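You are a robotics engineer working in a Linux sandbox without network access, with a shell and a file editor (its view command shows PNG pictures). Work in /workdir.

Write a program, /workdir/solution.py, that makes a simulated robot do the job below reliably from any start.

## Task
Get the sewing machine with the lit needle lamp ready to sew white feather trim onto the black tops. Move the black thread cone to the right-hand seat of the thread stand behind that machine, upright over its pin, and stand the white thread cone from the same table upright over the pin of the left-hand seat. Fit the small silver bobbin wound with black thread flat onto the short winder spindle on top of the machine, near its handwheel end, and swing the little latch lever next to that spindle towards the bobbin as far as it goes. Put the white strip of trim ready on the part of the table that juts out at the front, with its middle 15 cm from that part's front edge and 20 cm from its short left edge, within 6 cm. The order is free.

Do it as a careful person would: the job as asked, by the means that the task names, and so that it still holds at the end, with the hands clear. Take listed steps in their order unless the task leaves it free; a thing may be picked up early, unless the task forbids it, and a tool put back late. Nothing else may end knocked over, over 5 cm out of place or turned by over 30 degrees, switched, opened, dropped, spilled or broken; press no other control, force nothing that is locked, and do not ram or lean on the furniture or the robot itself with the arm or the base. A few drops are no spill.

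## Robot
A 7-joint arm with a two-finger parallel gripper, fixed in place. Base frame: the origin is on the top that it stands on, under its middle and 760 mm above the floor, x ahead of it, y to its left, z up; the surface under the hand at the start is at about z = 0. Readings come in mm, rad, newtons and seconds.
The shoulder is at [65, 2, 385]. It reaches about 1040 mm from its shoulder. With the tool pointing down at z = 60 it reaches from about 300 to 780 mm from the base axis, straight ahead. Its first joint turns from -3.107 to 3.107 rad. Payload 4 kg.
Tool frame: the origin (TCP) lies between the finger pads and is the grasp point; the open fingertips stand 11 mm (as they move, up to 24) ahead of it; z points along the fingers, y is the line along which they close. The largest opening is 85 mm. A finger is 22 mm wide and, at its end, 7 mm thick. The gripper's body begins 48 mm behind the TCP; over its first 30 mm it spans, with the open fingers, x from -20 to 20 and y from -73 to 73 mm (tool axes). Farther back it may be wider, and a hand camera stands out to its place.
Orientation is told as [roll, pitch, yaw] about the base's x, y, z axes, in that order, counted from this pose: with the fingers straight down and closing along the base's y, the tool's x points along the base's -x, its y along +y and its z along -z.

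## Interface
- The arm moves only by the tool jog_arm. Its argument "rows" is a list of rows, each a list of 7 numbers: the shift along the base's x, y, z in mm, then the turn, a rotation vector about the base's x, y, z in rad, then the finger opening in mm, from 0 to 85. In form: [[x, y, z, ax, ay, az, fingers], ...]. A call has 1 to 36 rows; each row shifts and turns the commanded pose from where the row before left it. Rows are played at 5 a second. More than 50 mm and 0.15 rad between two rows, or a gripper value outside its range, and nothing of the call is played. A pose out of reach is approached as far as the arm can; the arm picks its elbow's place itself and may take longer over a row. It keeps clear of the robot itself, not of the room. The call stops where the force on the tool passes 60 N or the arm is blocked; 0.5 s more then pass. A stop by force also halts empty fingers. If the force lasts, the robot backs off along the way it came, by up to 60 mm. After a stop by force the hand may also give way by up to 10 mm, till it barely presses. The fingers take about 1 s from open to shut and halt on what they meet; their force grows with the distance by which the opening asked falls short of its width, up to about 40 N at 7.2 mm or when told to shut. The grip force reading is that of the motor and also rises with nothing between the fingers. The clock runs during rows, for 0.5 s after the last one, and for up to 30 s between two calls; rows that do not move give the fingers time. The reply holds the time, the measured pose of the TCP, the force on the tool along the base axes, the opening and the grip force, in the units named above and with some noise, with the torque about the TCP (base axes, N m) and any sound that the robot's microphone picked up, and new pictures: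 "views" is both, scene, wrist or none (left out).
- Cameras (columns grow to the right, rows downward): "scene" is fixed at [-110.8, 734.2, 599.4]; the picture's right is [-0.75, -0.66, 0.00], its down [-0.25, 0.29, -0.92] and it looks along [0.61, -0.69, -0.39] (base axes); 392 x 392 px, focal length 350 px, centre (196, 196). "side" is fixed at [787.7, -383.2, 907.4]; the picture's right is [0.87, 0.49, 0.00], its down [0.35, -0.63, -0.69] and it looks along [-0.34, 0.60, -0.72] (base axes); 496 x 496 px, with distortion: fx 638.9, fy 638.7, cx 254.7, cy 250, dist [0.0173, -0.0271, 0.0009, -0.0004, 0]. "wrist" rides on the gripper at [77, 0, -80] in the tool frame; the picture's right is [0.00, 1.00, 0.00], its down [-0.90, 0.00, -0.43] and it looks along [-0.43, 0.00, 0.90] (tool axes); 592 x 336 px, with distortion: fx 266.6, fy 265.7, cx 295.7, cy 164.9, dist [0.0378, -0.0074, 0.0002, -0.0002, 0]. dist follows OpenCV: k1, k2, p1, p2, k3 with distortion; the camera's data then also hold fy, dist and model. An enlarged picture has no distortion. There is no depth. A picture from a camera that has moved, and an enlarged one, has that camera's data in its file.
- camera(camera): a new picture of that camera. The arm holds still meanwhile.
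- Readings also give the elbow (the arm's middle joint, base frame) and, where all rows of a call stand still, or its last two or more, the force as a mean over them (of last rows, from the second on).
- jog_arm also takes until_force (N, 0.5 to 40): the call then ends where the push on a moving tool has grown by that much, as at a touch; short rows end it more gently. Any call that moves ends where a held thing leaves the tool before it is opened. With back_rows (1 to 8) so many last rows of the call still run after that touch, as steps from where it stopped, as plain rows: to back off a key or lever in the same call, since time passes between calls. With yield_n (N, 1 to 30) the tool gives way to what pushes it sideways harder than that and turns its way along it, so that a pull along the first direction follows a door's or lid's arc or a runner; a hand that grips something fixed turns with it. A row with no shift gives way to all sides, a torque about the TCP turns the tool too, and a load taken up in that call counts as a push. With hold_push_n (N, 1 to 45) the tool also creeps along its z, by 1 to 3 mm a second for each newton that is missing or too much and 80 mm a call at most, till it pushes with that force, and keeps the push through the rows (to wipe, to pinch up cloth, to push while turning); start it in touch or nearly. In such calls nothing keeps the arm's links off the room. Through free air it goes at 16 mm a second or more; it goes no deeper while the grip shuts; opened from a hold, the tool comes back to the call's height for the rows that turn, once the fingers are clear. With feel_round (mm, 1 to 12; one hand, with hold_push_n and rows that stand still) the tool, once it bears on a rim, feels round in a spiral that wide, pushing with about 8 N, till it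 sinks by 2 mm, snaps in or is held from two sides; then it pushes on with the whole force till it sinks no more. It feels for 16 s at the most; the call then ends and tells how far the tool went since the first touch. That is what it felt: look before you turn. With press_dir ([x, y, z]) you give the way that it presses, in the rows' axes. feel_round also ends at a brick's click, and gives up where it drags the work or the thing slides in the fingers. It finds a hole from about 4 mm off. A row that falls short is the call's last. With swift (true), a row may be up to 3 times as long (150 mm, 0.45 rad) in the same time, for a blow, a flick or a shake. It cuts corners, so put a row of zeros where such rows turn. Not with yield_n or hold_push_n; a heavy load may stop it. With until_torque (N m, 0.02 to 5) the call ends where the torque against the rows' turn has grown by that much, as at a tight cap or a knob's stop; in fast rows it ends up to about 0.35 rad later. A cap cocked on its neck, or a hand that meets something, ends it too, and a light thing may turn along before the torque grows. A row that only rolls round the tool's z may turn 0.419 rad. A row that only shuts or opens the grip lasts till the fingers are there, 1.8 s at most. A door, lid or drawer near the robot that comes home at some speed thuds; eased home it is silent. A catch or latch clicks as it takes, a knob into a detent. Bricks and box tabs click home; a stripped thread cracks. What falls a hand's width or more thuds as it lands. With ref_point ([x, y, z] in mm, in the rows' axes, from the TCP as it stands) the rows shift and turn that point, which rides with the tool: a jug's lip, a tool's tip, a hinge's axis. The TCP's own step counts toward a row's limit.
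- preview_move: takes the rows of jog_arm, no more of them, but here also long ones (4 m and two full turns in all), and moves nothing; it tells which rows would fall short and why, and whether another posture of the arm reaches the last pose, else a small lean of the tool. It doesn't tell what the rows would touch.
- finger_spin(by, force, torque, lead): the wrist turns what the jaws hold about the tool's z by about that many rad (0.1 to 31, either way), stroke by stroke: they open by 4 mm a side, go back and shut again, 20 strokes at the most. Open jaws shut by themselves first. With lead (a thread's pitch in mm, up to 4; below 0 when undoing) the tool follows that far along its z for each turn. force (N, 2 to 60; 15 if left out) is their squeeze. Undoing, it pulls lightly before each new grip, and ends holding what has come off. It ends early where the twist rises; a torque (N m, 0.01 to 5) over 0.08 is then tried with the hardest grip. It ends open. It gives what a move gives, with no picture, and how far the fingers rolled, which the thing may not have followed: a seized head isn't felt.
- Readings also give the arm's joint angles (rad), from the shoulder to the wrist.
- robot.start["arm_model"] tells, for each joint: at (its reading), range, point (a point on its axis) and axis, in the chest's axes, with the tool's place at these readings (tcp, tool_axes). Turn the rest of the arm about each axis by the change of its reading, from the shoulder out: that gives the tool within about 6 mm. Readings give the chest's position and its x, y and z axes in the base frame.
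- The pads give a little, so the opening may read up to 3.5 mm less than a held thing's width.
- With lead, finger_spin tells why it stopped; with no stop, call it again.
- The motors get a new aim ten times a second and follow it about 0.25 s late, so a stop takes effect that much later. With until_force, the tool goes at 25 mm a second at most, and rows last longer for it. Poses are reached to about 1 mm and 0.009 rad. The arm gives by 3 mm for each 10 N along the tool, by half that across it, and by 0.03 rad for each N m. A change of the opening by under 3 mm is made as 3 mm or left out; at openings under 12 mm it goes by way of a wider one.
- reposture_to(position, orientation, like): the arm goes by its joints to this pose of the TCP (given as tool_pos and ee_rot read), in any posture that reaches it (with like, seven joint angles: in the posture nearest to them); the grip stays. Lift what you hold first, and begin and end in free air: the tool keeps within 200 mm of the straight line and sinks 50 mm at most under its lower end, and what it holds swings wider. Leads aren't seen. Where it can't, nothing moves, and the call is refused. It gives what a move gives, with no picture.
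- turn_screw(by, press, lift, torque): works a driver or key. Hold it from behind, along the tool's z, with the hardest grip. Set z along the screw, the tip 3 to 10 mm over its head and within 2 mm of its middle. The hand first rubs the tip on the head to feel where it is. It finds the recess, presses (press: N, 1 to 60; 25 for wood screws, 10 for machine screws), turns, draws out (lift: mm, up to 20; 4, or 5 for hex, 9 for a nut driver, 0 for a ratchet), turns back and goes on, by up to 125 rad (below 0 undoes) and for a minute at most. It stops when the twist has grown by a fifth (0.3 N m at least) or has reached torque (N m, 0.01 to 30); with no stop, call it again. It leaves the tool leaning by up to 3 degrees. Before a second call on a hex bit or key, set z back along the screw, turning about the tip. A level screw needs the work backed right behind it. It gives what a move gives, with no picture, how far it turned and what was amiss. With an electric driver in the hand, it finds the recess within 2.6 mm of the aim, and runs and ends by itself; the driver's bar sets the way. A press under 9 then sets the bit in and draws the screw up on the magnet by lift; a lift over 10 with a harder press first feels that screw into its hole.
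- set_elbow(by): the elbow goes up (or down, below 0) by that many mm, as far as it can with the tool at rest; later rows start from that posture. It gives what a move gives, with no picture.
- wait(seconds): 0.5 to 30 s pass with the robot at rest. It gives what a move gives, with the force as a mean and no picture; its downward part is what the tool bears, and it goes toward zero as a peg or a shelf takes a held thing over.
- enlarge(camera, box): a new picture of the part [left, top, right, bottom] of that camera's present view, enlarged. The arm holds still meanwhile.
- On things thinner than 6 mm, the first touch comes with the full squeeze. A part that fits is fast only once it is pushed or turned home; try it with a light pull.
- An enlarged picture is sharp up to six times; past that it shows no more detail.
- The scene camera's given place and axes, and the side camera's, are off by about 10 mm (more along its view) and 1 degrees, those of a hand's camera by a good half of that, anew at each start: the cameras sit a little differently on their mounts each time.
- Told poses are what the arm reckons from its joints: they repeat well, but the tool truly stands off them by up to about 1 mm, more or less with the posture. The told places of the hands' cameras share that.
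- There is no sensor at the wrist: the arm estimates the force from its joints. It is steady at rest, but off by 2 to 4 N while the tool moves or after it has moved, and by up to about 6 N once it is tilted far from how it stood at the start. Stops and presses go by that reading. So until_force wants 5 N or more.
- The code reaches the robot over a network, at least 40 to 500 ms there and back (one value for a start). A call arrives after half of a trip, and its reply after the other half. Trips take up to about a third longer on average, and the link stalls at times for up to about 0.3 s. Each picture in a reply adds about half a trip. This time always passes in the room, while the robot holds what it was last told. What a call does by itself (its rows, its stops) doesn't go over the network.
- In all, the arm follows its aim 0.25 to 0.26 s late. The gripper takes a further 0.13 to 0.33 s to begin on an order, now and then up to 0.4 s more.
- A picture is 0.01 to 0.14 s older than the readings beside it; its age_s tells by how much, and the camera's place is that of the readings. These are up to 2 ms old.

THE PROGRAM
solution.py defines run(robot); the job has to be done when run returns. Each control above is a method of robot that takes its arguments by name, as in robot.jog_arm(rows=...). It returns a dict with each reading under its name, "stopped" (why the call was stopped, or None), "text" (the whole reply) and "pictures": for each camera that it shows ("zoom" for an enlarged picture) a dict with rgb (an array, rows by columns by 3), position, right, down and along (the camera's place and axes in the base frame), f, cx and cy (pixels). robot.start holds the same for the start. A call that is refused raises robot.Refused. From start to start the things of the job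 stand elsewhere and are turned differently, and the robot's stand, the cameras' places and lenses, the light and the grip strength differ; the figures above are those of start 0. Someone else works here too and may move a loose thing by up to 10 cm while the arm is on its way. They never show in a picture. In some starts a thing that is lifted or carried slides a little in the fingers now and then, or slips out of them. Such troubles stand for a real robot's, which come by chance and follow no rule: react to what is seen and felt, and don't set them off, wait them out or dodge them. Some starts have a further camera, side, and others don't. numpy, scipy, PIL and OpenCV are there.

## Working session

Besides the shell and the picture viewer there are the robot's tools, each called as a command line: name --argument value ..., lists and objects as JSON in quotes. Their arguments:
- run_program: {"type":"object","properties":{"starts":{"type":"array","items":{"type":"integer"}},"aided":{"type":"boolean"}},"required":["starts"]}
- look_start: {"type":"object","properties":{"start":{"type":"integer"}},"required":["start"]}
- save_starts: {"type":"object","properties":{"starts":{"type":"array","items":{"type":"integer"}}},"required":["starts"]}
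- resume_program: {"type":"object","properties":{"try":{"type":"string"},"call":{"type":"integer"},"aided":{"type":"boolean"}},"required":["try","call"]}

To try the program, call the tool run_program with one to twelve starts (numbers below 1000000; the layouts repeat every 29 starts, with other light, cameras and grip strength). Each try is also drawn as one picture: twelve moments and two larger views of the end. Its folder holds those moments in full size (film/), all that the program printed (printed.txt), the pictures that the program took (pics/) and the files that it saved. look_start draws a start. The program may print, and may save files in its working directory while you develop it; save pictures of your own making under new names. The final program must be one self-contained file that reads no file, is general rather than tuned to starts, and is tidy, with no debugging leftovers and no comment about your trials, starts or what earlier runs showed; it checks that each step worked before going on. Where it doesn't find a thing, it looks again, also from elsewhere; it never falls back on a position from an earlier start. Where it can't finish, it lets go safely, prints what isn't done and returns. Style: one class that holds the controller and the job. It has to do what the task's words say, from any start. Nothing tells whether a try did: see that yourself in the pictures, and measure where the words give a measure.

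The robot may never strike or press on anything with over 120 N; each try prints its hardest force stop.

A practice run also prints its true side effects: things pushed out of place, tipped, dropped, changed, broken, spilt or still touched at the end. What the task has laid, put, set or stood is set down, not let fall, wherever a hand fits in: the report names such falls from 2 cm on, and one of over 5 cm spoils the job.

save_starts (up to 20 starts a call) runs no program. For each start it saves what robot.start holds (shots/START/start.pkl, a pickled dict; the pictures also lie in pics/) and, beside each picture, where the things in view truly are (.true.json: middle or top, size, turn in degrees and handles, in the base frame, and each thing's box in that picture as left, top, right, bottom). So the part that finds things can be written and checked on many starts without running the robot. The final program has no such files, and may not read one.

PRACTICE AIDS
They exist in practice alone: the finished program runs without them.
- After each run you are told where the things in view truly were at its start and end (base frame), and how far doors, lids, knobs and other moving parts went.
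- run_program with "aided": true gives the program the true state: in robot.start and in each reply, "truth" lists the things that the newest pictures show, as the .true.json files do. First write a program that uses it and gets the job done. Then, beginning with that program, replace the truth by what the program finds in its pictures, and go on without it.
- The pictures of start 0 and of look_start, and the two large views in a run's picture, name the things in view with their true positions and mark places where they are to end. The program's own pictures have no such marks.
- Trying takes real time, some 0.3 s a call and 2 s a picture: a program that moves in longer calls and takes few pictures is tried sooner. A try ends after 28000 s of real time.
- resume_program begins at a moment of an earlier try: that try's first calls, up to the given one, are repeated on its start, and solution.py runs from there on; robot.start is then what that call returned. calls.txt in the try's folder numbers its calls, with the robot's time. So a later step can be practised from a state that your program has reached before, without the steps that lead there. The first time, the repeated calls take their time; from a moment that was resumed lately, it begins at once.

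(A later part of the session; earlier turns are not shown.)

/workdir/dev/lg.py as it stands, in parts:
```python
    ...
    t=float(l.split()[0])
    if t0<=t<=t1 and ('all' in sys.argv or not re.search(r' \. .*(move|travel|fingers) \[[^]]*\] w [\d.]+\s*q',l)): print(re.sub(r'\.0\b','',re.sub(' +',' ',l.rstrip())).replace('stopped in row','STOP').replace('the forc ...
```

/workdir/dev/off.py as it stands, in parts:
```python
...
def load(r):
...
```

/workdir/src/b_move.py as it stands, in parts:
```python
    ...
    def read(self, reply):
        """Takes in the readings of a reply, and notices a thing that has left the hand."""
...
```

run_program --starts '[33,70,26,65,23,34]' --aided true

```text
start 33: the program ran to its end; ended at 344 s after 209 calls; force stops 0; side effects: none; picture: runs/038_start33/film.png
truly, at the start (base frame, mm): thread cone middle [725.0, 32.0, 318.0], turned -135.0 degrees; thread stand second seat top [583.0, -67.0, 260.0], turned -135.0 degrees; thread cone middle [349.0, 339.0, 58.0], turned -93.0 degrees; thread stand first seat top [725.0, 32.0, 260.0], turned -135.0 degrees; bobbin middle [432.0, 387.0, 5.0], turned -128.0 degrees; winder spindle top [647.0, 272.0, 226.0], turned -135.0 degrees; bobbin winder latch middle [629.0, 248.0, 233.0], turned to 0.0 degrees (shut 0.0, open 26.0); feather trim middle [212.0, 141.0, 1.0], its own corners [[114.0, 222.0, 1.0], [296.0, 46.0, 2.0], [315.0, 70.0, 1.0], [137.0, 241.0, 1.0]], 100% lying open; sewing table front strip top [134.0, 120.0, 0.0], turned -135.0 degrees
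truly, at the end (base frame, mm): thread cone middle [583.0, -69.0, 318.0], turned -135.0 degrees; thread stand second seat top [583.0, -67.0, 260.0], turned -135.0 degrees; thread cone middle [726.0, 29.0, 318.0], turned -93.0 degrees; thread stand first seat top [725.0, 32.0, 260.0], turned -135.0 degrees; bobbin middle [647.0, 273.0, 231.0], turned -128.0 degrees; winder spindle top [647.0, 272.0, 226.0], turned -135.0 degrees; bobbin winder latch middle [635.0, 251.0, 233.0], turned to 26.0 degrees (shut 0.0, open 26.0); feather trim middle [438.0, 401.0, 2.0], its own corners [[504.0, 492.0, 1.0], [363.0, 322.0, 1.0], [388.0, 306.0, 1.0], [523.0, 469.0, 1.0]], 99% lying open; sewing table front strip top [134.0, 120.0, 0.0], turned -135.0 degrees; sew button middle [606.0, 321.0, 176.0], slid to -0.0 (shut 0.0, open 3.0); needle lamp button middle [585.0, 300.0, 176.0], slid to -0.0 (shut 0.0, open 3.0); power switch middle [561.0, 277.0, 176.0], turned to 14.0 degrees (shut -14.0, open 14.0); winder spindle middle [647.0, 272.0, 225.0], turned to 22.5 degrees (shut 0.0, open 360.0); stitch length dial middle [582.0, 295.0, 98.0], turned to 0.0 degrees (shut -90.0, open 90.0); pre-tension knob middle [760.0, 462.0, 188.0], turned to 90.0 degrees (shut 0.0, open 180.0); handwheel middle [547.0, 172.0, 150.0], turned to 0.0 degrees (shut 0.0, open 360.0)
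truly, parts that move: bobbin winder latch turns from 0 (shut) to 26 (open) degrees: 0 at the start, 0 to 26 on the way, 26 at the end; power switch turns from -14 (shut) to 14 (open) degrees: 14 at the start, 14 to 14 on the way, 14 at the end; winder spindle turns from 0 (shut) to 360 (open) degrees: 0 at the start, 0 to 22.5 on the way, 22.5 at the end; needle lamp button slides from 0 (shut) to 3 (open) mm: -0 at the start, -0 to -0 on the way, -0 at the end; handwheel turns from 0 (shut) to 360 (open) degrees: 0 at the start, 0 to 0 on the way, 0 at the end; sew button slides from 0 (shut) to 3 (open) mm: -0 at the start, -0 to -0 on the way, -0 at the end; stitch length dial turns from -90 (shut) to 90 (open) degrees: 0 at the start, 0 to 0 on the way, 0 at the end; reverse lever turns from 0 (shut) to 24 (open) degrees: -0 at the start, -0 to -0 on the way, -0 at the end
the trim: not yet as it should be
the trim: not yet as it should be
The machine is ready.
 343.2 mount [  0.2   6.3 -12.7] [-0.5  0.3 -0.3] winder [645.6 271.6 226.3] seats {'right': [580.7, -67.4, 260.7], 'left': [723.5, 30.4, 258.6]} cpu 16

start 70: the program ran to its end; ended at 283 s after 192 calls; force stops 0; side effects: none; picture: runs/038_start70/film.png
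truly, at the start (base frame, mm): thread cone middle [689.0, -3.0, 318.0], turned -135.0 degrees; thread stand second seat top [548.0, -102.0, 260.0], turned -135.0 degrees; thread cone middle [242.0, 315.0, 58.0], turned -76.0 degrees; thread stand first seat top [689.0, -3.0, 260.0], turned -135.0 degrees; bobbin middle [356.0, 363.0, 5.0], turned 18.0 degrees; winder spindle top [612.0, 237.0, 226.0], turned -135.0 degrees; bobbin winder latch middle [593.0, 212.0, 233.0], turned to 0.0 degrees (shut 0.0, open 26.0); feather trim middle [177.0, 106.0, 1.0], its own corners [[78.0, 186.0, 1.0], [261.0, 11.0, 2.0], [279.0, 35.0, 1.0], [101.0, 206.0, 1.0]], 100% lying open; sewing table front strip top [99.0, 85.0, 0.0], turned -135.0 degrees; winder spindle middle [612.0, 237.0, 225.0], turned to 0.0 degrees (shut 0.0, open 360.0); handwheel middle [511.0, 137.0, 150.0], turned to 0.0 degrees (shut 0.0, open 360.0); power switch middle [525.0, 242.0, 176.0], turned to 14.0 degrees (shut -14.0, open 14.0); needle lamp button middle [550.0, 265.0, 176.0], slid to -0.0 (shut 0.0, open 3.0); sew button middle [570.0, 285.0, 176.0], slid to -0.0 (shut 0.0, open 3.0); stitch length dial middle [546.0, 260.0, 98.0], turned to 0.0 degrees (shut -90.0, open 90.0)
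truly, at the end (base frame, mm): thread cone middle [548.0, -103.0, 318.0], turned -135.0 degrees; thread stand second seat top [548.0, -102.0, 260.0], turned -135.0 degrees; thread cone middle [691.0, -6.0, 318.0], turned -79.0 degrees; thread stand first seat top [689.0, -3.0, 260.0], turned -135.0 degrees; bobbin middle [612.0, 238.0, 231.0], turned 23.0 degrees; winder spindle top [612.0, 237.0, 226.0], turned -135.0 degrees; bobbin winder latch middle [600.0, 215.0, 233.0], turned to 26.0 degrees (shut 0.0, open 26.0); feather trim middle [418.0, 348.0, 2.0], its own corners [[349.0, 268.0, 1.0], [501.0, 336.0, 1.0], [514.0, 363.0, 1.0], [327.0, 289.0, 1.0]], 100% lying open; sewing table front strip top [99.0, 85.0, 0.0], turned -135.0 degrees; handwheel middle [511.0, 137.0, 150.0], turned to 0.0 degrees (shut 0.0, open 360.0); power switch middle [525.0, 242.0, 176.0], turned to 14.0 degrees (shut -14.0, open 14.0); feather trim middle [331.0, 65.0, 1.0], its own corners [[409.0, 169.0, 1.0], [227.0, -13.0, 1.0], [247.0, -36.0, 1.0], [432.0, 149.0, 1.0]], 100% lying open; needle lamp button middle [550.0, 265.0, 176.0], slid to -0.0 (shut 0.0, open 3.0); winder spindle middle [612.0, 237.0, 225.0], turned to 8.2 degrees (shut 0.0, open 360.0); sew button middle [570.0, 285.0, 176.0], slid to -0.0 (shut 0.0, open 3.0)
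truly, parts that move: bobbin winder latch turns from 0 (shut) to 26 (open) degrees: 0 at the start, 0 to 26 on the way, 26 at the end; winder spindle turns from 0 (shut) to 360 (open) degrees: 0 at the start, 0 to 12.9 on the way, 8.2 at the end; handwheel turns from 0 (shut) to 360 (open) degrees: 0 at the start, 0 to 0 on the way, 0 at the end; power switch turns from -14 (shut) to 14 (open) degrees: 14 at the start, 14 to 14 on the way, 14 at the end; needle lamp button slides from 0 (shut) to 3 (open) mm: -0 at the start, -0 to -0 on the way, -0 at the end; sew button slides from 0 (shut) to 3 (open) mm: -0 at the start, -0 to -0 on the way, -0 at the end; stitch length dial turns from -90 (shut) to 90 (open) degrees: 0 at the start, 0 to 0 on the way, 0 at the end; reverse lever turns from 0 (shut) to 24 (open) degrees: -0 at the start, -0 to -0 on the way, -0 at the end
the bobbin: it slipped out of the fingers
the trim: it slipped out of the fingers
The machine is ready.
 282.6 mount [  0.5  -0.8 -11.2] [ 0.5 -0.1 -0.2] winder [612.4 236.8 226.7] seats {'right': [548.0, -103.0, 261.1], 'left': [691.1, -5.0, 258.8]} cpu 11

start 26: the program ran to its end; ended at 262 s after 172 calls; force stops 0; side effects: none; picture: runs/038_start26/film.png
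truly, at the start (base frame, mm): thread cone middle [725.0, 32.0, 318.0], turned -135.0 degrees; thread stand second seat top [583.0, -67.0, 260.0], turned -135.0 degrees; thread cone middle [389.0, 245.0, 58.0], turned 58.0 degrees; thread stand first seat top [725.0, 32.0, 260.0], turned -135.0 degrees; bobbin middle [436.0, 336.0, 5.0], turned 30.0 degrees; winder spindle top [647.0, 272.0, 226.0], turned -135.0 degrees; bobbin winder latch middle [629.0, 248.0, 233.0], turned to 0.0 degrees (shut 0.0, open 26.0); feather trim middle [212.0, 141.0, 1.0], its own corners [[114.0, 222.0, 1.0], [296.0, 46.0, 2.0], [315.0, 70.0, 1.0], [137.0, 241.0, 1.0]], 100% lying open; sewing table front strip top [134.0, 120.0, 0.0], turned -135.0 degrees
truly, at the end (base frame, mm): thread cone middle [584.0, -69.0, 318.0], turned -136.0 degrees; thread stand second seat top [583.0, -67.0, 260.0], turned -135.0 degrees; thread cone middle [726.0, 28.0, 318.0], turned 56.0 degrees; thread stand first seat top [725.0, 32.0, 260.0], turned -135.0 degrees; bobbin middle [647.0, 272.0, 231.0], turned 20.0 degrees; winder spindle top [647.0, 272.0, 226.0], turned -135.0 degrees; bobbin winder latch middle [635.0, 251.0, 233.0], turned to 26.0 degrees (shut 0.0, open 26.0); feather trim middle [450.0, 419.0, 1.0], its own corners [[371.0, 321.0, 1.0], [542.0, 504.0, 1.0], [518.0, 522.0, 1.0], [352.0, 344.0, 1.0]], 100% lying open; sewing table front strip top [134.0, 120.0, 0.0], turned -135.0 degrees; sew button middle [606.0, 321.0, 176.0], slid to -0.0 (shut 0.0, open 3.0); needle lamp button middle [585.0, 300.0, 176.0], slid to -0.0 (shut 0.0, open 3.0); power switch middle [561.0, 277.0, 176.0], turned to 14.0 degrees (shut -14.0, open 14.0); winder spindle middle [647.0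, 272.0, 225.0], turned to 6.6 degrees (shut 0.0, open 360.0); stitch length dial middle [582.0, 295.0, 98.0], turned to 0.0 degrees (shut -90.0, open 90.0); pre-tension knob middle [760.0, 462.0, 188.0], turned to 90.0 degrees (shut 0.0, open 180.0); handwheel middle [547.0, 172.0, 150.0], turned to 0.0 degrees (shut 0.0, open 360.0)
truly, parts that move: bobbin winder latch turns from 0 (shut) to 26 (open) degrees: 0 at the start, 0 to 26 on the way, 26 at the end; power switch turns from -14 (shut) to 14 (open) degrees: 14 at the start, 14 to 14 on the way, 14 at the end; handwheel turns from 0 (shut) to 360 (open) degrees: 0 at the start, 0 to 0 on the way, 0 at the end; winder spindle turns from 0 (shut) to 360 (open) degrees: 0 at the start, 0 to 6.6 on the way, 6.6 at the end; needle lamp button slides from 0 (shut) to 3 (open) mm: -0 at the start, -0 to -0 on the way, -0 at the end; sew button slides from 0 (shut) to 3 (open) mm: -0 at the start, -0 to -0 on the way, -0 at the end; stitch length dial turns from -90 (shut) to 90 (open) degrees: 0 at the start, 0 to 0 on the way, 0 at the end; pre-tension knob turns from 0 (shut) to 180 (open) degrees: 90 at the start, 90 to 90 on the way, 90 at the end
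The machine is ready.
 262.1 mount [-6.8  2.7 19. ] [ 0.2 -0.  -0.3] winder [646.  271.8 226.7] seats {'right': [582.0, -68.0, 260.1], 'left': [723.6, 31.1, 259.9]} cpu 10

start 65: the program ran to its end; ended at 250 s after 161 calls; force stops 0; side effects: none; picture: runs/038_start65/film.png
truly, at the start (base frame, mm): thread cone middle [725.0, 32.0, 318.0], turned -135.0 degrees; thread stand second seat top [583.0, -67.0, 260.0], turned -135.0 degrees; thread cone middle [361.0, 337.0, 58.0], turned 49.0 degrees; thread stand first seat top [725.0, 32.0, 260.0], turned -135.0 degrees; bobbin middle [446.0, 318.0, 5.0], turned -64.0 degrees; winder spindle top [647.0, 272.0, 226.0], turned -135.0 degrees; bobbin winder latch middle [629.0, 248.0, 233.0], turned to 0.0 degrees (shut 0.0, open 26.0); feather trim middle [212.0, 141.0, 1.0], its own corners [[114.0, 222.0, 1.0], [296.0, 46.0, 2.0], [315.0, 70.0, 1.0], [137.0, 241.0, 1.0]], 100% lying open; sewing table front strip top [134.0, 120.0, 0.0], turned -135.0 degrees
truly, at the end (base frame, mm): thread cone middle [585.0, -69.0, 318.0], turned -135.0 degrees; thread stand second seat top [583.0, -67.0, 260.0], turned -135.0 degrees; thread cone middle [728.0, 29.0, 318.0], turned 52.0 degrees; thread stand first seat top [725.0, 32.0, 260.0], turned -135.0 degrees; bobbin middle [647.0, 273.0, 231.0], turned -68.0 degrees; winder spindle top [647.0, 272.0, 226.0], turned -135.0 degrees; bobbin winder latch middle [635.0, 251.0, 233.0], turned to 26.0 degrees (shut 0.0, open 26.0); feather trim middle [454.0, 420.0, 1.0], its own corners [[374.0, 323.0, 1.0], [546.0, 505.0, 1.0], [521.0, 523.0, 1.0], [356.0, 346.0, 1.0]], 100% lying open; sewing table front strip top [134.0, 120.0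, 0.0], turned -135.0 degrees; sew button middle [606.0, 321.0, 176.0], slid to -0.0 (shut 0.0, open 3.0); needle lamp button middle [585.0, 300.0, 176.0], slid to -0.0 (shut 0.0, open 3.0); power switch middle [561.0, 277.0, 176.0], turned to 14.0 degrees (shut -14.0, open 14.0); winder spindle middle [647.0, 272.0, 225.0], turned to 3.0 degrees (shut 0.0, open 360.0); stitch length dial middle [582.0, 295.0, 98.0], turned to 0.0 degrees (shut -90.0, open 90.0); pre-tension knob middle [760.0, 462.0, 188.0], turned to 90.0 degrees (shut 0.0, open 180.0); handwheel middle [547.0, 172.0, 150.0], turned to 0.0 degrees (shut 0.0, open 360.0)
truly, parts that move: bobbin winder latch turns from 0 (shut) to 26 (open) degrees: 0 at the start, 0 to 26 on the way, 26 at the end; power switch turns from -14 (shut) to 14 (open) degrees: 14 at the start, 14 to 14 on the way, 14 at the end; winder spindle turns from 0 (shut) to 360 (open) degrees: 0 at the start, 0 to 4.3 on the way, 3 at the end; handwheel turns from 0 (shut) to 360 (open) degrees: 0 at the start, 0 to 0 on the way, 0 at the end; needle lamp button slides from 0 (shut) to 3 (open) mm: -0 at the start, -0 to -0 on the way, -0 at the end; sew button slides from 0 (shut) to 3 (open) mm: -0 at the start, -0 to -0 on the way, -0 at the end; stitch length dial turns from -90 (shut) to 90 (open) degrees: 0 at the start, 0 to 0 on the way, 0 at the end; pre-tension knob turns from 0 (shut) to 180 (open) degrees: 90 at the start, 90 to 90 on the way, 90 at the end
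The machine is ready.
 249.5 mount [-0.1  2.6 -5.3] [-0.1 -0.2 -0.3] winder [646.9 273.8 225.4] seats {'right': [583.8, -66.3, 259.0], 'left': [725.4, 32.7, 258.2]} cpu 10

start 23: the program ran to its end; ended at 244 s after 163 calls; force stops 0; side effects: none; picture: runs/038_start23/film.png
truly, at the start (base frame, mm): thread cone middle [725.0, 32.0, 318.0], turned -135.0 degrees; thread stand second seat top [583.0, -67.0, 260.0], turned -135.0 degrees; thread cone middle [363.0, 332.0, 58.0], turned -156.0 degrees; thread stand first seat top [725.0, 32.0, 260.0], turned -135.0 degrees; bobbin middle [478.0, 371.0, 5.0], turned 19.0 degrees; winder spindle top [647.0, 272.0, 226.0], turned -135.0 degrees; bobbin winder latch middle [629.0, 248.0, 233.0], turned to 0.0 degrees (shut 0.0, open 26.0); feather trim middle [212.0, 141.0, 1.0], its own corners [[114.0, 222.0, 1.0], [296.0, 46.0, 2.0], [315.0, 70.0, 1.0], [137.0, 241.0, 1.0]], 100% lying open; sewing table front strip top [134.0, 120.0, 0.0], turned -135.0 degrees; power switch middle [561.0, 277.0, 176.0], turned to 14.0 degrees (shut -14.0, open 14.0); winder spindle middle [647.0, 272.0, 225.0], turned to 0.0 degrees (shut 0.0, open 360.0); needle lamp button middle [585.0, 300.0, 176.0], slid to -0.0 (shut 0.0, open 3.0); handwheel middle [547.0, 172.0, 150.0], turned to 0.0 degrees (shut 0.0, open 360.0); sew button middle [606.0, 321.0, 176.0], slid to -0.0 (shut 0.0, open 3.0); stitch length dial middle [582.0, 295.0, 98.0], turned to 0.0 degrees (shut -90.0, open 90.0)
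truly, at the end (base frame, mm): thread cone middle [583.0, -69.0, 318.0], turned -135.0 degrees; thread stand second seat top [583.0, -67.0, 260.0], turned -135.0 degrees; thread cone middle [724.0, 32.0, 318.0], turned -156.0 degrees; thread stand first seat top [725.0, 32.0, 260.0], turned -135.0 degrees; bobbin middle [647.0, 272.0, 231.0], turned 23.0 degrees; winder spindle top [647.0, 272.0, 226.0], turned -135.0 degrees; bobbin winder latch middle [635.0, 251.0, 233.0], turned to 26.0 degrees (shut 0.0, open 26.0); feather trim middle [442.0, 412.0, 1.0], its own corners [[455.0, 287.0, 1.0], [450.0, 537.0, 1.0], [421.0, 533.0, 1.0], [425.0, 289.0, 1.0]], 100% lying open; sewing table front strip top [134.0, 120.0, 0.0], turned -135.0 degrees; sew button middle [606.0, 321.0, 176.0], slid to -0.0 (shut 0.0, open 3.0); needle lamp button middle [585.0, 300.0, 176.0], slid to -0.0 (shut 0.0, open 3.0); power switch middle [561.0, 277.0, 176.0], turned to 14.0 degrees (shut -14.0, open 14.0); winder spindle middle [647.0, 272.0, 225.0], turned to -6.8 degrees (shut 0.0, open 360.0); stitch length dial middle [582.0, 295.0, 98.0], turned to 0.0 degrees (shut -90.0, open 90.0); pre-tension knob middle [760.0, 462.0, 188.0], turned to 90.0 degrees (shut 0.0, open 180.0); handwheel middle [547.0, 172.0, 150.0], turned to 0.0 degrees (shut 0.0, open 360.0)
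truly, parts that move: bobbin winder latch turns from 0 (shut) to 26 (open) degrees: 0 at the start, 0 to 26 on the way, 26 at the end; power switch turns from -14 (shut) to 14 (open) degrees: 14 at the start, 14 to 14 on the way, 14 at the end; winder spindle turns from 0 (shut) to 360 (open) degrees: 0 at the start, -6.9 to 0 on the way, -6.8 at the end; needle lamp button slides from 0 (shut) to 3 (open) mm: -0 at the start, -0 to -0 on the way, -0 at the end; handwheel turns from 0 (shut) to 360 (open) degrees: 0 at the start, 0 to 0 on the way, 0 at the end; sew button slides from 0 (shut) to 3 (open) mm: -0 at the start, -0 to -0 on the way, -0 at the end; stitch length dial turns from -90 (shut) to 90 (open) degrees: 0 at the start, 0 to 0 on the way, 0 at the end; reverse lever turns from 0 (shut) to 24 (open) degrees: -0 at the start, -0 to -0 on the way, -0 at the end
The machine is ready.
 244.2 mount [ 0.1 -2.4 -4.3] [0.  0.6 0.1] winder [646.3 271.8 226.7] seats {'right': [582.1, -67.7, 260.4], 'left': [723.5, 31.6, 260.4]} cpu 9

start 34: the program ran to its end; ended at 322 s after 204 calls; force stops 0; side effects: none; picture: runs/038_start34/film.png
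truly, at the start (base frame, mm): thread cone middle [725.0, 32.0, 318.0], turned -135.0 degrees; thread stand second seat top [583.0, -67.0, 260.0], turned -135.0 degrees; thread cone middle [279.0, 371.0, 58.0], turned 79.0 degrees; thread stand first seat top [725.0, 32.0, 260.0], turned -135.0 degrees; bobbin middle [367.0, 401.0, 5.0], turned 79.0 degrees; winder spindle top [647.0, 272.0, 226.0], turned -135.0 degrees; bobbin winder latch middle [629.0, 248.0, 233.0], turned to 0.0 degrees (shut 0.0, open 26.0); feather trim middle [212.0, 141.0, 1.0], its own corners [[114.0, 222.0, 1.0], [296.0, 46.0, 2.0], [315.0, 70.0, 1.0], [137.0, 241.0, 1.0]], 100% lying open; sewing table front strip top [134.0, 120.0, 0.0], turned -135.0 degrees; power switch middle [561.0, 277.0, 176.0], turned to 14.0 degrees (shut -14.0, open 14.0); winder spindle middle [647.0, 272.0, 225.0], turned to 0.0 degrees (shut 0.0, open 360.0); needle lamp button middle [585.0, 300.0, 176.0], slid to -0.0 (shut 0.0, open 3.0); handwheel middle [547.0, 172.0, 150.0], turned to 0.0 degrees (shut 0.0, open 360.0); sew button middle [606.0, 321.0, 176.0], slid to -0.0 (shut 0.0, open 3.0)
truly, at the end (base frame, mm): thread cone middle [585.0, -69.0, 318.0], turned -135.0 degrees; thread stand second seat top [583.0, -67.0, 260.0], turned -135.0 degrees; thread cone middle [725.0, 29.0, 318.0], turned 79.0 degrees; thread stand first seat top [725.0, 32.0, 260.0], turned -135.0 degrees; bobbin middle [647.0, 273.0, 231.0], turned 69.0 degrees; winder spindle top [647.0, 272.0, 226.0], turned -135.0 degrees; bobbin winder latch middle [635.0, 251.0, 233.0], turned to 26.0 degrees (shut 0.0, open 26.0); feather trim middle [448.0, 427.0, 1.0], its own corners [[398.0, 315.0, 1.0], [504.0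, 538.0, 1.0], [475.0, 544.0, 1.0], [374.0, 333.0, 1.0]], 100% lying open; sewing table front strip top [134.0, 120.0, 0.0], turned -135.0 degrees; sew button middle [606.0, 321.0, 176.0], slid to -0.0 (shut 0.0, open 3.0); needle lamp button middle [585.0, 300.0, 176.0], slid to -0.0 (shut 0.0, open 3.0); power switch middle [561.0, 277.0, 176.0], turned to 14.0 degrees (shut -14.0, open 14.0); winder spindle middle [647.0, 272.0, 225.0], turned to 16.5 degrees (shut 0.0, open 360.0); stitch length dial middle [582.0, 295.0, 98.0], turned to 0.0 degrees (shut -90.0, open 90.0); pre-tension knob middle [760.0, 462.0, 188.0], turned to 90.0 degrees (shut 0.0, open 180.0); handwheel middle [547.0, 172.0, 150.0], turned to 0.0 degrees (shut 0.0, open 360.0)
truly, parts that move: bobbin winder latch turns from 0 (shut) to 26 (open) degrees: 0 at the start, 0 to 26 on the way, 26 at the end; power switch turns from -14 (shut) to 14 (open) degrees: 14 at the start, 14 to 14 on the way, 14 at the end; winder spindle turns from 0 (shut) to 360 (open) degrees: 0 at the start, 0 to 16.5 on the way, 16.5 at the end; needle lamp button slides from 0 (shut) to 3 (open) mm: -0 at the start, -0 to -0 on the way, -0 at the end; handwheel turns from 0 (shut) to 360 (open) degrees: 0 at the start, 0 to 0 on the way, 0 at the end; sew button slides from 0 (shut) to 3 (open) mm: -0 at the start, -0 to -0 on the way, -0 at the end; stitch length dial turns from -90 (shut) to 90 (open) degrees: 0 at the start, 0 to 0 on the way, 0 at the end; pre-tension knob turns from 0 (shut) to 180 (open) degrees: 90 at the start, 90 to 90 on the way, 90 at the end
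the black cone: it slipped out of the fingers
the white cone: the cone is no longer where it was
The machine is ready.
 321.5 mount [-3.3 -1.7  4.3] [ 0.5 -0.1  0.1] winder [646.7 271.9 227.1] seats {'right': [582.9, -68.2, 260.8], 'left': [724.6, 31.1, 260.6]} cpu 11
```

```bash
cd /workdir && for r in 33 70 26 65 23 34; do echo == $r $(grep -c "feel_for_spindle touch" runs/038_start$r/log.txt) pecks; awk '/pinch_trim travel/{p=1} p' runs/038_start$r/log.txt | grep -v "PIC\|travel\|mount\|clear_hand" | sed -e 's/ q .*//; s/\.0\b//g; s/  */ /g; s/stopped in row/STOP/; s/the force on the tool changed by as much as was asked/force/; s/, None)\]//; s/\[(.feathe., //' | cut -c1-130 | awk -v r=$r '(r==33||r==70||r==23) || /grasp|trim_in/'; done
```

```text
== 33 2 pecks
 213.6 . pinch_trim move [207.1, 149.9, 67] w 85.1 [212, 141, 1]
 213.6 = trim_in {'middle': [201.7, 142.1, 0], 'yaw': 135.46, 'length': 233.37, 'weight': np.float32(99.063034)}
 216.2 . pinch_trim fingers [207.2, 150.4, 66.9] w 30.3 [212, 141, 1]
 217.2 . pinch_trim move [207.7, 148.2, 39.7] w 30.3 [212, 141, 1]
 219.8 . pinch_trim touch [207.8, 147.8, 27.1] w 30.3 STOP 10: the force on the tool changed by as much as was ask [212, 142, 1]
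 227.6 . pinch_trim brush [207.5, 147.8, 27.7] w 1.5 [217, 151, 1]
 228.7 . grasp fingers [207.5, 147.8, 27.7] w 1.5 [217, 150, 1]
 229.6 . lay_trim move [207.2, 148, 34.8] w 1.5 [217, 151, 2]
 231.3 . lay_trim move [234.7, 206.7, 35.4] w 1.5 [241, 199, 2]
 234.6 . lay_trim move [376.6, 334.7, 36] w 1.5 [391, 343, 3]
 237.9 . lay_trim move [447.7, 407.1, 36] w 1.5 [431, 425, 3]
 240.1 . lay_trim touch [448.2, 407.6, 26.1] w 1.5 STOP 8: the force on the tool changed by as much as was aske [433, 424, 1]
 242.8 . lay_trim brush [448.1, 406.9, 22.6] w 45.5 [440, 405, 1]
 243.9 . lay_trim move [447.6, 406.3, 80.3] w 45.1 [439, 405, 1]
 248.5 = trim_in {'middle': [466.7, 445.48, 0], 'yaw': 50.66, 'length': 130.59, 'weight': np.float32(35.035843)}
 248.5 = trim_in {'middle': [466.98, 445, 0], 'yaw': 50.76, 'length': 131.85, 'weight': np.float32(32.906025)}
 250.8 = trim_in {'middle': [465.71, 444.15, 0], 'yaw': 50.54, 'length': 130.32, 'weight': np.float32(35.189735)}
 261.5 . pinch_trim move [469.3, 441.4, 68.2] w 85.1 [439, 405, 1]
 261.5 = trim_in {'middle': [468.25, 446.73, 0], 'yaw': 50.12, 'length': 130.85, 'weight': np.float32(44.14783)}
 264.3 . pinch_trim fingers [468.9, 441.8, 68.4] w 30.7 [439, 405, 1]
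 265.3 . pinch_trim move [471.4, 444.5, 41.7] w 30.7 [439, 405, 1]
 268.2 . pinch_trim touch [471.9, 444.2, 25.6] w 30.7 STOP 11: the force on the tool changed by as much as was ask [440, 405, 1]
 279.9 . pinch_trim brush [471.7, 444.8, 26] w 1.9 [446, 406, 2]
 281 . grasp fingers [471.7, 444.8, 26] w 1.9 [446, 406, 2]
 281.9 . lay_trim move [471.7, 444, 31.6] w 1.9 [445, 407, 3]
 283.6 . lay_trim move [418.9, 412.2, 32.3] w 1.9 [404, 374, 3]
 285.4 . lay_trim move [377.1, 334.8, 31.4] w 1.9 [375, 294, 3]
 291.1 . lay_trim move [448, 407.8, 30.9] w 2.2 [462, 389, 3]
 293.1 . lay_trim touch [448, 407.4, 25.2] w 2.2 STOP 6: the force on the tool changed by as much as was aske [462, 390, 3]
 295.6 . lay_trim brush [447.7, 407.9, 22.4] w 45.1 [485, 412, 1]
 296.7 . lay_trim move [447.3, 406.8, 80.8] w 45.1 [485, 413, 2]
 302.8 = trim_in None
 302.8 = trim_in {'middle': [472.44, 429.66, 0], 'yaw': 20.31, 'length': 188.66, 'weight': np.float32(62.446205)}
 307.9 = trim_in None
 307.9 = trim_in {'middle': [471.98, 429.62, 0], 'yaw': 19.8, 'length': 188.63, 'weight': np.float32(61.786106)}
 314.8 . pinch_trim move [470.6, 434.1, 69.2] w 85.1 [485, 413, 2]
 314.8 = trim_in {'middle': [471.22, 427.63, 0], 'yaw': 22.72, 'length': 132.92, 'weight': np.float32(37.60663)}
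 317.6 . pinch_trim fingers [470.7, 434, 69.2] w 30.3 [485, 413, 2]
 318.6 . pinch_trim move [469.6, 431.4, 41.3] w 30.3 [485, 413, 2]
 321.8 . pinch_trim touch [470.3, 431.9, 25.6] w 30.3 STOP 12: the force on the tool changed by as much as was ask [486, 413, 1]
 324.4 . pinch_trim brush [470.2, 431.9, 26] w 1.9 [479, 419, 2]
 325.5 . grasp fingers [470.2, 431.9, 26] w 1.9 [479, 419, 2]
 326.4 . lay_trim move [469.9, 432, 32.4] w 1.9 [477, 418, 3]
 328.1 . lay_trim move [413, 403, 32] w 1.9 [424, 387, 3]
 330.1 . lay_trim move [377.1, 335.1, 32.6] w 1.9 [383, 330, 3]
 332.4 . lay_trim move [447.1, 406.7, 32.1] w 1.9 [455, 401, 3]
 334.5 . lay_trim touch [448.4, 407.9, 25.6] w 1.9 STOP 7: the force on the tool changed by as much as was aske [457, 403, 2]
 337 . lay_trim brush [447.4, 406.6, 22.5] w 45.5 [438, 401, 2]
 338.2 . lay_trim move [447.3, 406.8, 82] w 45.1 [438, 401, 2]
 343.2 = trim_in {'middle': [433.39, 405.55, 0], 'yaw': 50.76, 'length': 211.78, 'weight': np.float32(59.17937)}
 343.2 = trim_in {'middle': [434.52, 406.34, 0], 'yaw': 50.78, 'length': 211.5, 'weight': np.float32(57.86182)}
== 70 3 pecks
 241.5 . pinch_trim move [188.8, 107.5, 65.6] w 85.2 [177, 106, 1]
 241.5 = trim_in {'middle': [168.47, 108.27, 0], 'yaw': 135.6, 'length': 231.98, 'weight': np.float32(93.929726)}
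 243.7 . pinch_trim fingers [188.6, 107.5, 65.3] w 30.4 [177, 106, 1]
 244.6 . pinch_trim move [177.2, 118.5, 37.1] w 30.4 [177, 106, 1]
 246.9 . pinch_trim touch [177.3, 117.3, 26.8] w 30.4 STOP 9: the force on the tool changed by as much as was aske [177, 106, 1]
 258.6 . pinch_trim brush [177.6, 117, 27] w 2 [190, 118, 1]
 259.6 . grasp fingers [177.6, 117, 27] w 2 [190, 118, 1]
 260.4 . lay_trim move [177.8, 117.6, 32.9] w 1.5 [183, 119, 2]
 262.1 . lay_trim move [201.5, 178.2, 32.8] w 1.5 [190, 163, 2]
 265.3 . lay_trim move [345.6, 301.6, 37.2] w 1.5 [333, 288, 3]
 268.6 . lay_trim move [416.1, 372.3, 37] w 0.9 [405, 354, 3]
 270.9 . lay_trim touch [415.8, 372.2, 25] w 0 STOP 9: the force on the tool changed by as much as was aske [416, 350, 2]
 282.6 = trim_in {'middle': [403.08, 350.92, 0], 'yaw': 28.96, 'length': 179.32, 'weight': np.float32(57.858353)}
 282.6 = trim_in {'middle': [403.06, 350.01, 0], 'yaw': 29.58, 'length': 179.91, 'weight': np.float32(57.488026)}
== 26 3 pecks
 223 = trim_in {'middle': [199.74, 146.64, 0], 'yaw': 135.31, 'length': 223.44, 'weight': np.float32(102.64837)}
 241.8 . grasp fingers [205.9, 152.8, 27.6] w 2 [217, 160, 2]
 262.1 = trim_in {'middle': [448.92, 415.9, 0], 'yaw': 47.05, 'length': 243.39, 'weight': np.float32(77.78337)}
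 262.1 = trim_in {'middle': [450.16, 417.11, 0], 'yaw': 47.14, 'length': 242.03, 'weight': np.float32(80.158905)}
== 65 2 pecks
 210.9 = trim_in {'middle': [204.68, 145.08, 0], 'yaw': 135.49, 'length': 230.54, 'weight': np.float32(100.69999)}
 229.2 . grasp fingers [211.2, 151.2, 26.9] w 1.9 [216, 142, 1]
 249.5 = trim_in {'middle': [456.21, 419.36, 0], 'yaw': 46.76, 'length': 241.93, 'weight': np.float32(67.26292)}
 249.5 = trim_in {'middle': [455.56, 419.2, 0], 'yaw': 46.85, 'length': 241.93, 'weight': np.float32(66.95039)}
== 23 3 pecks
 206.5 . pinch_trim move [208.8, 149.5, 66.9] w 85.2 [212, 141, 1]
 206.5 = trim_in {'middle': [202.78, 142.81, 0], 'yaw': 135.54, 'length': 233.38, 'weight': np.float32(98.91969)}
 209 . pinch_trim fingers [208.7, 149.7, 67.3] w 30 [212, 141, 1]
 209.8 . pinch_trim move [208.9, 149, 40.3] w 30 [212, 141, 1]
 212.5 . pinch_trim touch [209.2, 150, 27] w 30 STOP 10: the force on the tool changed by as much as was ask [212, 142, 1]
 224.1 . pinch_trim brush [208.8, 148.5, 27.3] w 2 [225, 167, 1]
 225.1 . grasp fingers [208.8, 148.5, 27.3] w 2 [225, 167, 1]
 225.9 . lay_trim move [209.1, 149.8, 33.9] w 2 [220, 166, 2]
 227.5 . lay_trim move [235.8, 208, 33.7] w 2 [237, 208, 2]
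 230.7 . lay_trim move [379.1, 334.8, 35] w 2 [388, 351, 2]
 233.9 . lay_trim move [448.4, 406.6, 35.2] w 2 [425, 420, 3]
 236.3 . lay_trim touch [449.4, 407.7, 25.9] w 2 STOP 9: the force on the tool changed by as much as was aske [436, 417, 1]
 238.7 . lay_trim brush [448.4, 406.8, 23.6] w 44.8 [442, 412, 1]
 239.8 . lay_trim move [448.8, 406.3, 83.2] w 44.8 [442, 412, 1]
 244.2 = trim_in {'middle': [441.74, 412.07, 0], 'yaw': 90.37, 'length': 242.03, 'weight': np.float32(85.65)}
 244.2 = trim_in {'middle': [441.8, 413.82, 0], 'yaw': 90.4, 'length': 242.04, 'weight': np.float32(86.80328)}
== 34 6 pecks
 276.9 = trim_in {'middle': [203.45, 143.25, 0], 'yaw': 135.79, 'length': 234.78, 'weight': np.float32(94.068665)}
 300.1 . grasp fingers [211, 149.9, 27.4] w 2.8 [220, 151, 2]
 321.5 = trim_in {'middle': [455.44, 423.15, 0], 'yaw': 64, 'length': 235.26, 'weight': np.float32(70.46783)}
 321.5 = trim_in {'middle': [455.45, 423.04, 0], 'yaw': 64.07, 'length': 235.26, 'weight': np.float32(72.63966)}
```

```bash
cd /workdir && python - <<'E'
import pickle,cv2,numpy as np
T=[]
for r,idx in (('038_start33',(-10,-7,-6,-5,-3,-1)),('038_start70',(-1,)),('038_start23',(-1,))):
    L=pickle.load(open(f'runs/{r}/log.pkl','rb'))
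    for i in idx:
        im=np.ascontiguousarray(L[i]['pic']['rgb'][...,::-1]); cv2.putText(im,f"{r} {L[i]['clock']} {L[i]['tag']}",(4,14),0,0.5,(0,255,255),1); T.append(im)
cv2.imwrite('dev/b.png',np.vstack([np.hstack(T[k:k+2]) for k in range(0,8,2)]))
E
cat > dev/ts.py <<'E'
import glob,re,sys,numpy as np
for f in sorted(glob.glob('/workdir/runs/*/log.txt')):
    r=f.split('/')[-2]
    if r[:3]<(sys.argv[1] if len(sys.argv)>1 else '020'): continue
    Ls=open(f).read().split('\n')
    for i,l in enumerate(Ls):
        if 'pinch_trim brush' in l:
            P=lambda l: np.array(eval(re.search(r'\[[-\d., ]+\]',l).group())); T=lambda l: float(l.split()[0]); W=lambda l: re.search(r' w ([\d.]+)',l)[1]
            B=lambda l: np.array(eval((re.search(r"'feathe', (\[[^]]*\])",l) or [0,'[0,0,0]'])[1]))
            after=[re.search(r"'yaw': ([-\d.]+), 'length': ([\d.]+)",x).groups() for x in Ls[i:] if "= trim_in {" in x][:1]
            print(f'{r:12s} {T(l)-T(Ls[i-1]):4.1f}s z {P(Ls[i-1])[2]} {P(l)[2]} w {W(l)} moved {np.linalg.norm(B(l)-B(Ls[i-1])):3.0f}',after)
E
python dev/ts.py
```

```text
034_start14   7.7s z 27.0 27.3 w 2.0 moved   4 [('47.01', '244.86')]
034_start20   4.5s z 27.3 27.7 w 2.0 moved   6 [('48.36', '237.84')]
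034_start21  11.7s z 27.3 27.6 w 2.0 moved   5 [('45.6', '236.26')]
034_start22  16.2s z 26.8 27.2 w 2.0 moved   6 [('46.62', '251.95')]
034_start23   7.4s z 27.1 27.5 w 2.0 moved   7 [('48.73', '235.37')]
034_start24  11.9s z 27.0 27.5 w 2.0 moved   6 [('48.69', '253.44')]
034_start25  11.9s z 26.8 27.1 w 2.0 moved   4 [('50.12', '252.49')]
034_start27   7.3s z 26.7 27.1 w 1.9 moved   7 [('47.22', '239.1')]
034_start28  11.8s z 27.1 27.7 w 2.1 moved   3 [('45.08', '251.74')]
037_start3   12.8s z 26.5 27.1 w 2.0 moved   4 [('45.43', '246.09')]
037_start33   7.3s z 27.0 27.8 w 1.9 moved   7 [('46.28', '247.71')]
037_start47   7.7s z 26.8 27.3 w 1.9 moved   4 [('46.22', '241.87')]
037_start50  11.6s z 26.3 26.6 w 2.0 moved   7 [('47.91', '254.95')]
037_start58  11.7s z 26.8 27.1 w 2.0 moved   5 [('44.85', '251.73')]
037_start65  11.6s z 26.6 27.0 w 1.9 moved   4 [('72.4', '252.86')]
037_start70   2.2s z 25.4 25.6 w 0.0 moved   0 [('136.56', '209.07')]
037_start70   2.8s z 25.6 25.8 w 0.0 moved   7 [('135.87', '217.72')]
037_start70   2.2s z 25.5 25.8 w 0.0 moved   0 []
037_start71   7.0s z 26.8 27.3 w 2.3 moved   4 [('47.11', '250.72')]
037_start79  11.5s z 27.0 27.5 w 2.0 moved   4 [('46.72', '243.3')]
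038_start23  11.6s z 27.0 27.3 w 2.0 moved  28 [('90.37', '242.03')]
038_start26  11.8s z 27.3 27.6 w 2.0 moved  20 [('47.05', '243.39')]
038_start33   7.8s z 27.1 27.7 w 1.5 moved  10 [('50.66', '130.59')]
038_start33  11.7s z 25.6 26.0 w 1.9 moved   6 [('20.31', '188.66')]
038_start33   2.6s z 25.6 26.0 w 1.9 moved   9 [('50.76', '211.78')]
038_start34  16.1s z 26.9 27.3 w 2.8 moved  12 [('64.0', '235.26')]
038_start65  11.6s z 26.4 26.9 w 1.9 moved   4 [('46.76', '241.93')]
038_start70  11.7s z 26.8 27.0 w 2.0 moved  18 [('28.96', '179.32')]
```

View /workdir/dev/b.png

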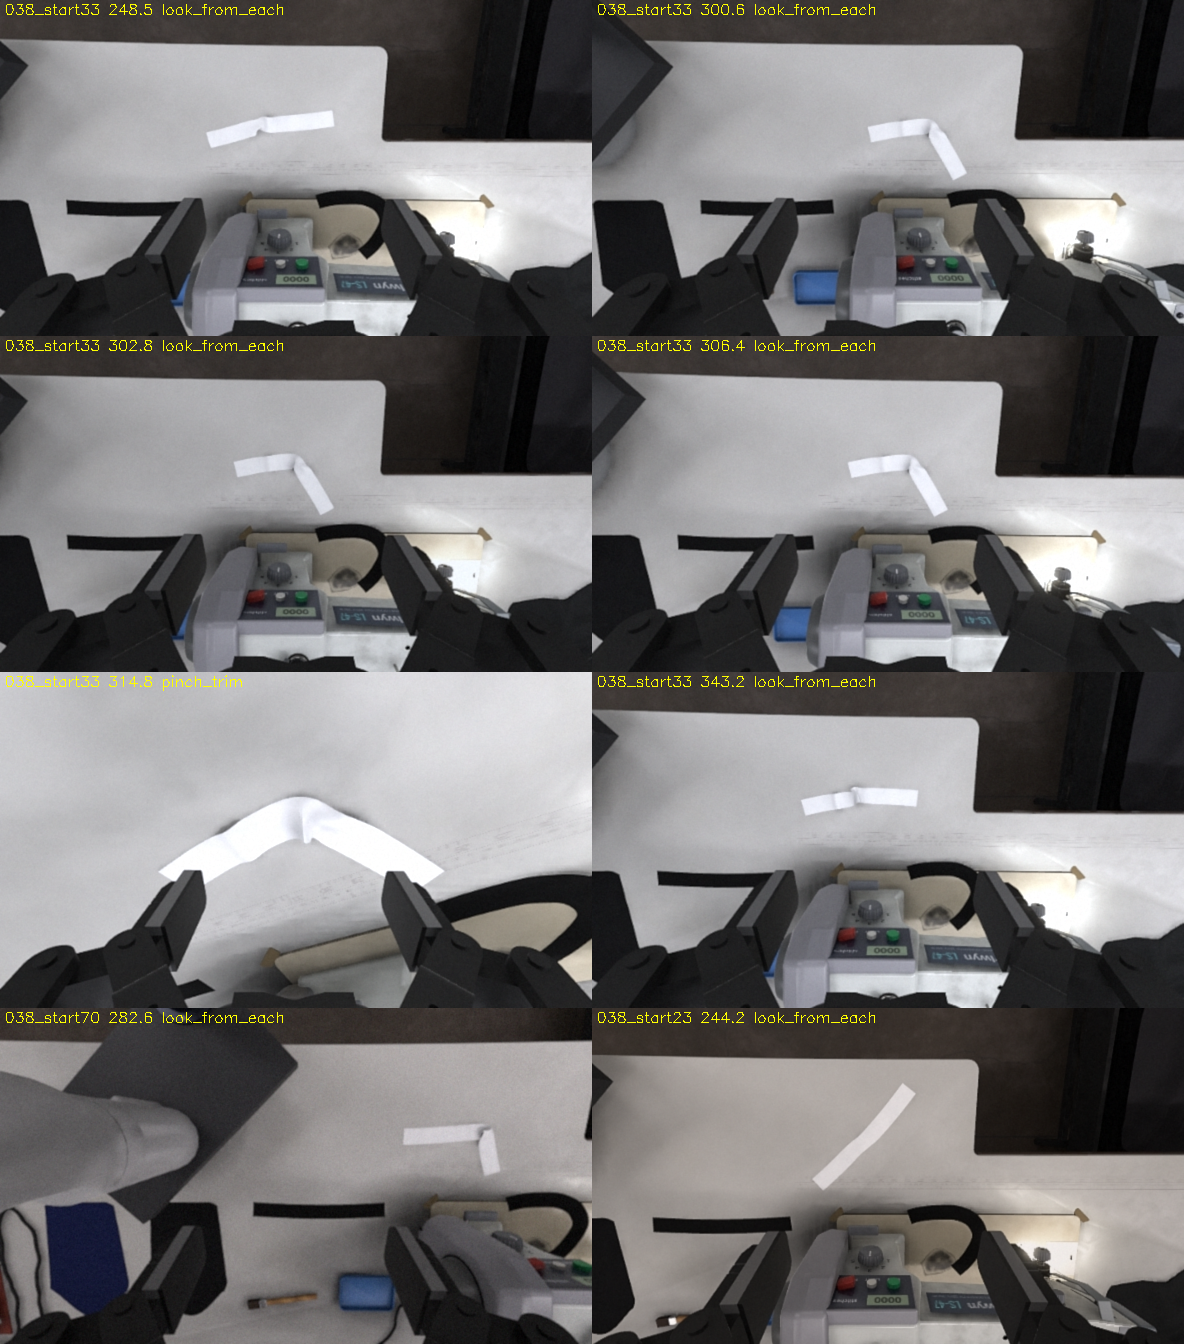

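```bash
cd /workdir && tail -22 runs/038_start23/calls.txt | cut -c1-110; cat dev/x1.py | head -20; grep -n "look_from_each" runs/038_start70/log.txt | tail -4;  grep -n " 23[0-9]\.\| 22[0-9]\." runs/038_start70/calls.txt | cut -c1-80
```

```text
142 198.4 s camera
143 203.5 s jog_arm
144 205.1 s jog_arm
145 206.5 s jog_arm
146 206.6 s camera
147 209.0 s jog_arm
148 209.8 s jog_arm
149 212.5 s jog_arm
150 224.1 s jog_arm
151 225.1 s jog_arm
152 225.9 s jog_arm
153 227.5 s jog_arm
154 230.7 s jog_arm
155 233.9 s jog_arm
156 236.3 s jog_arm
157 238.7 s jog_arm
158 239.8 s jog_arm
159 241.6 s jog_arm
160 243.0 s jog_arm
161 243.1 s camera
162 244.2 s jog_arm
163 244.3 s camera
def run(robot):
    J=Dbg(R(robot)); restore(J,'023_start14'); J.seats={'right':np.array([583.2, -66.9, 259.7]), 'left':np.array([724.7, 32.4, 260.3])}; J.seats_seen_free={'left'}
    try:
        print(J.attempt('white',lambda:J.seat_cone('white','left'),2))
    finally: finish(J)
234: 232.0 PIC 55 look_from_each
236: 233.4 PIC 56 look_from_each
259: 281.2 PIC 58 look_from_each
261: 282.6 PIC 59 look_from_each
162:162 220.7 s jog_arm
163:163 223.3 s jog_arm
164:164 225.9 s jog_arm
165:165 226.2 s enlarge
166:166 229.3 s jog_arm
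167:167 232.0 s jog_arm
168:168 232.1 s camera
169:169 233.4 s jog_arm
170:170 233.5 s camera
171:171 238.7 s jog_arm
```

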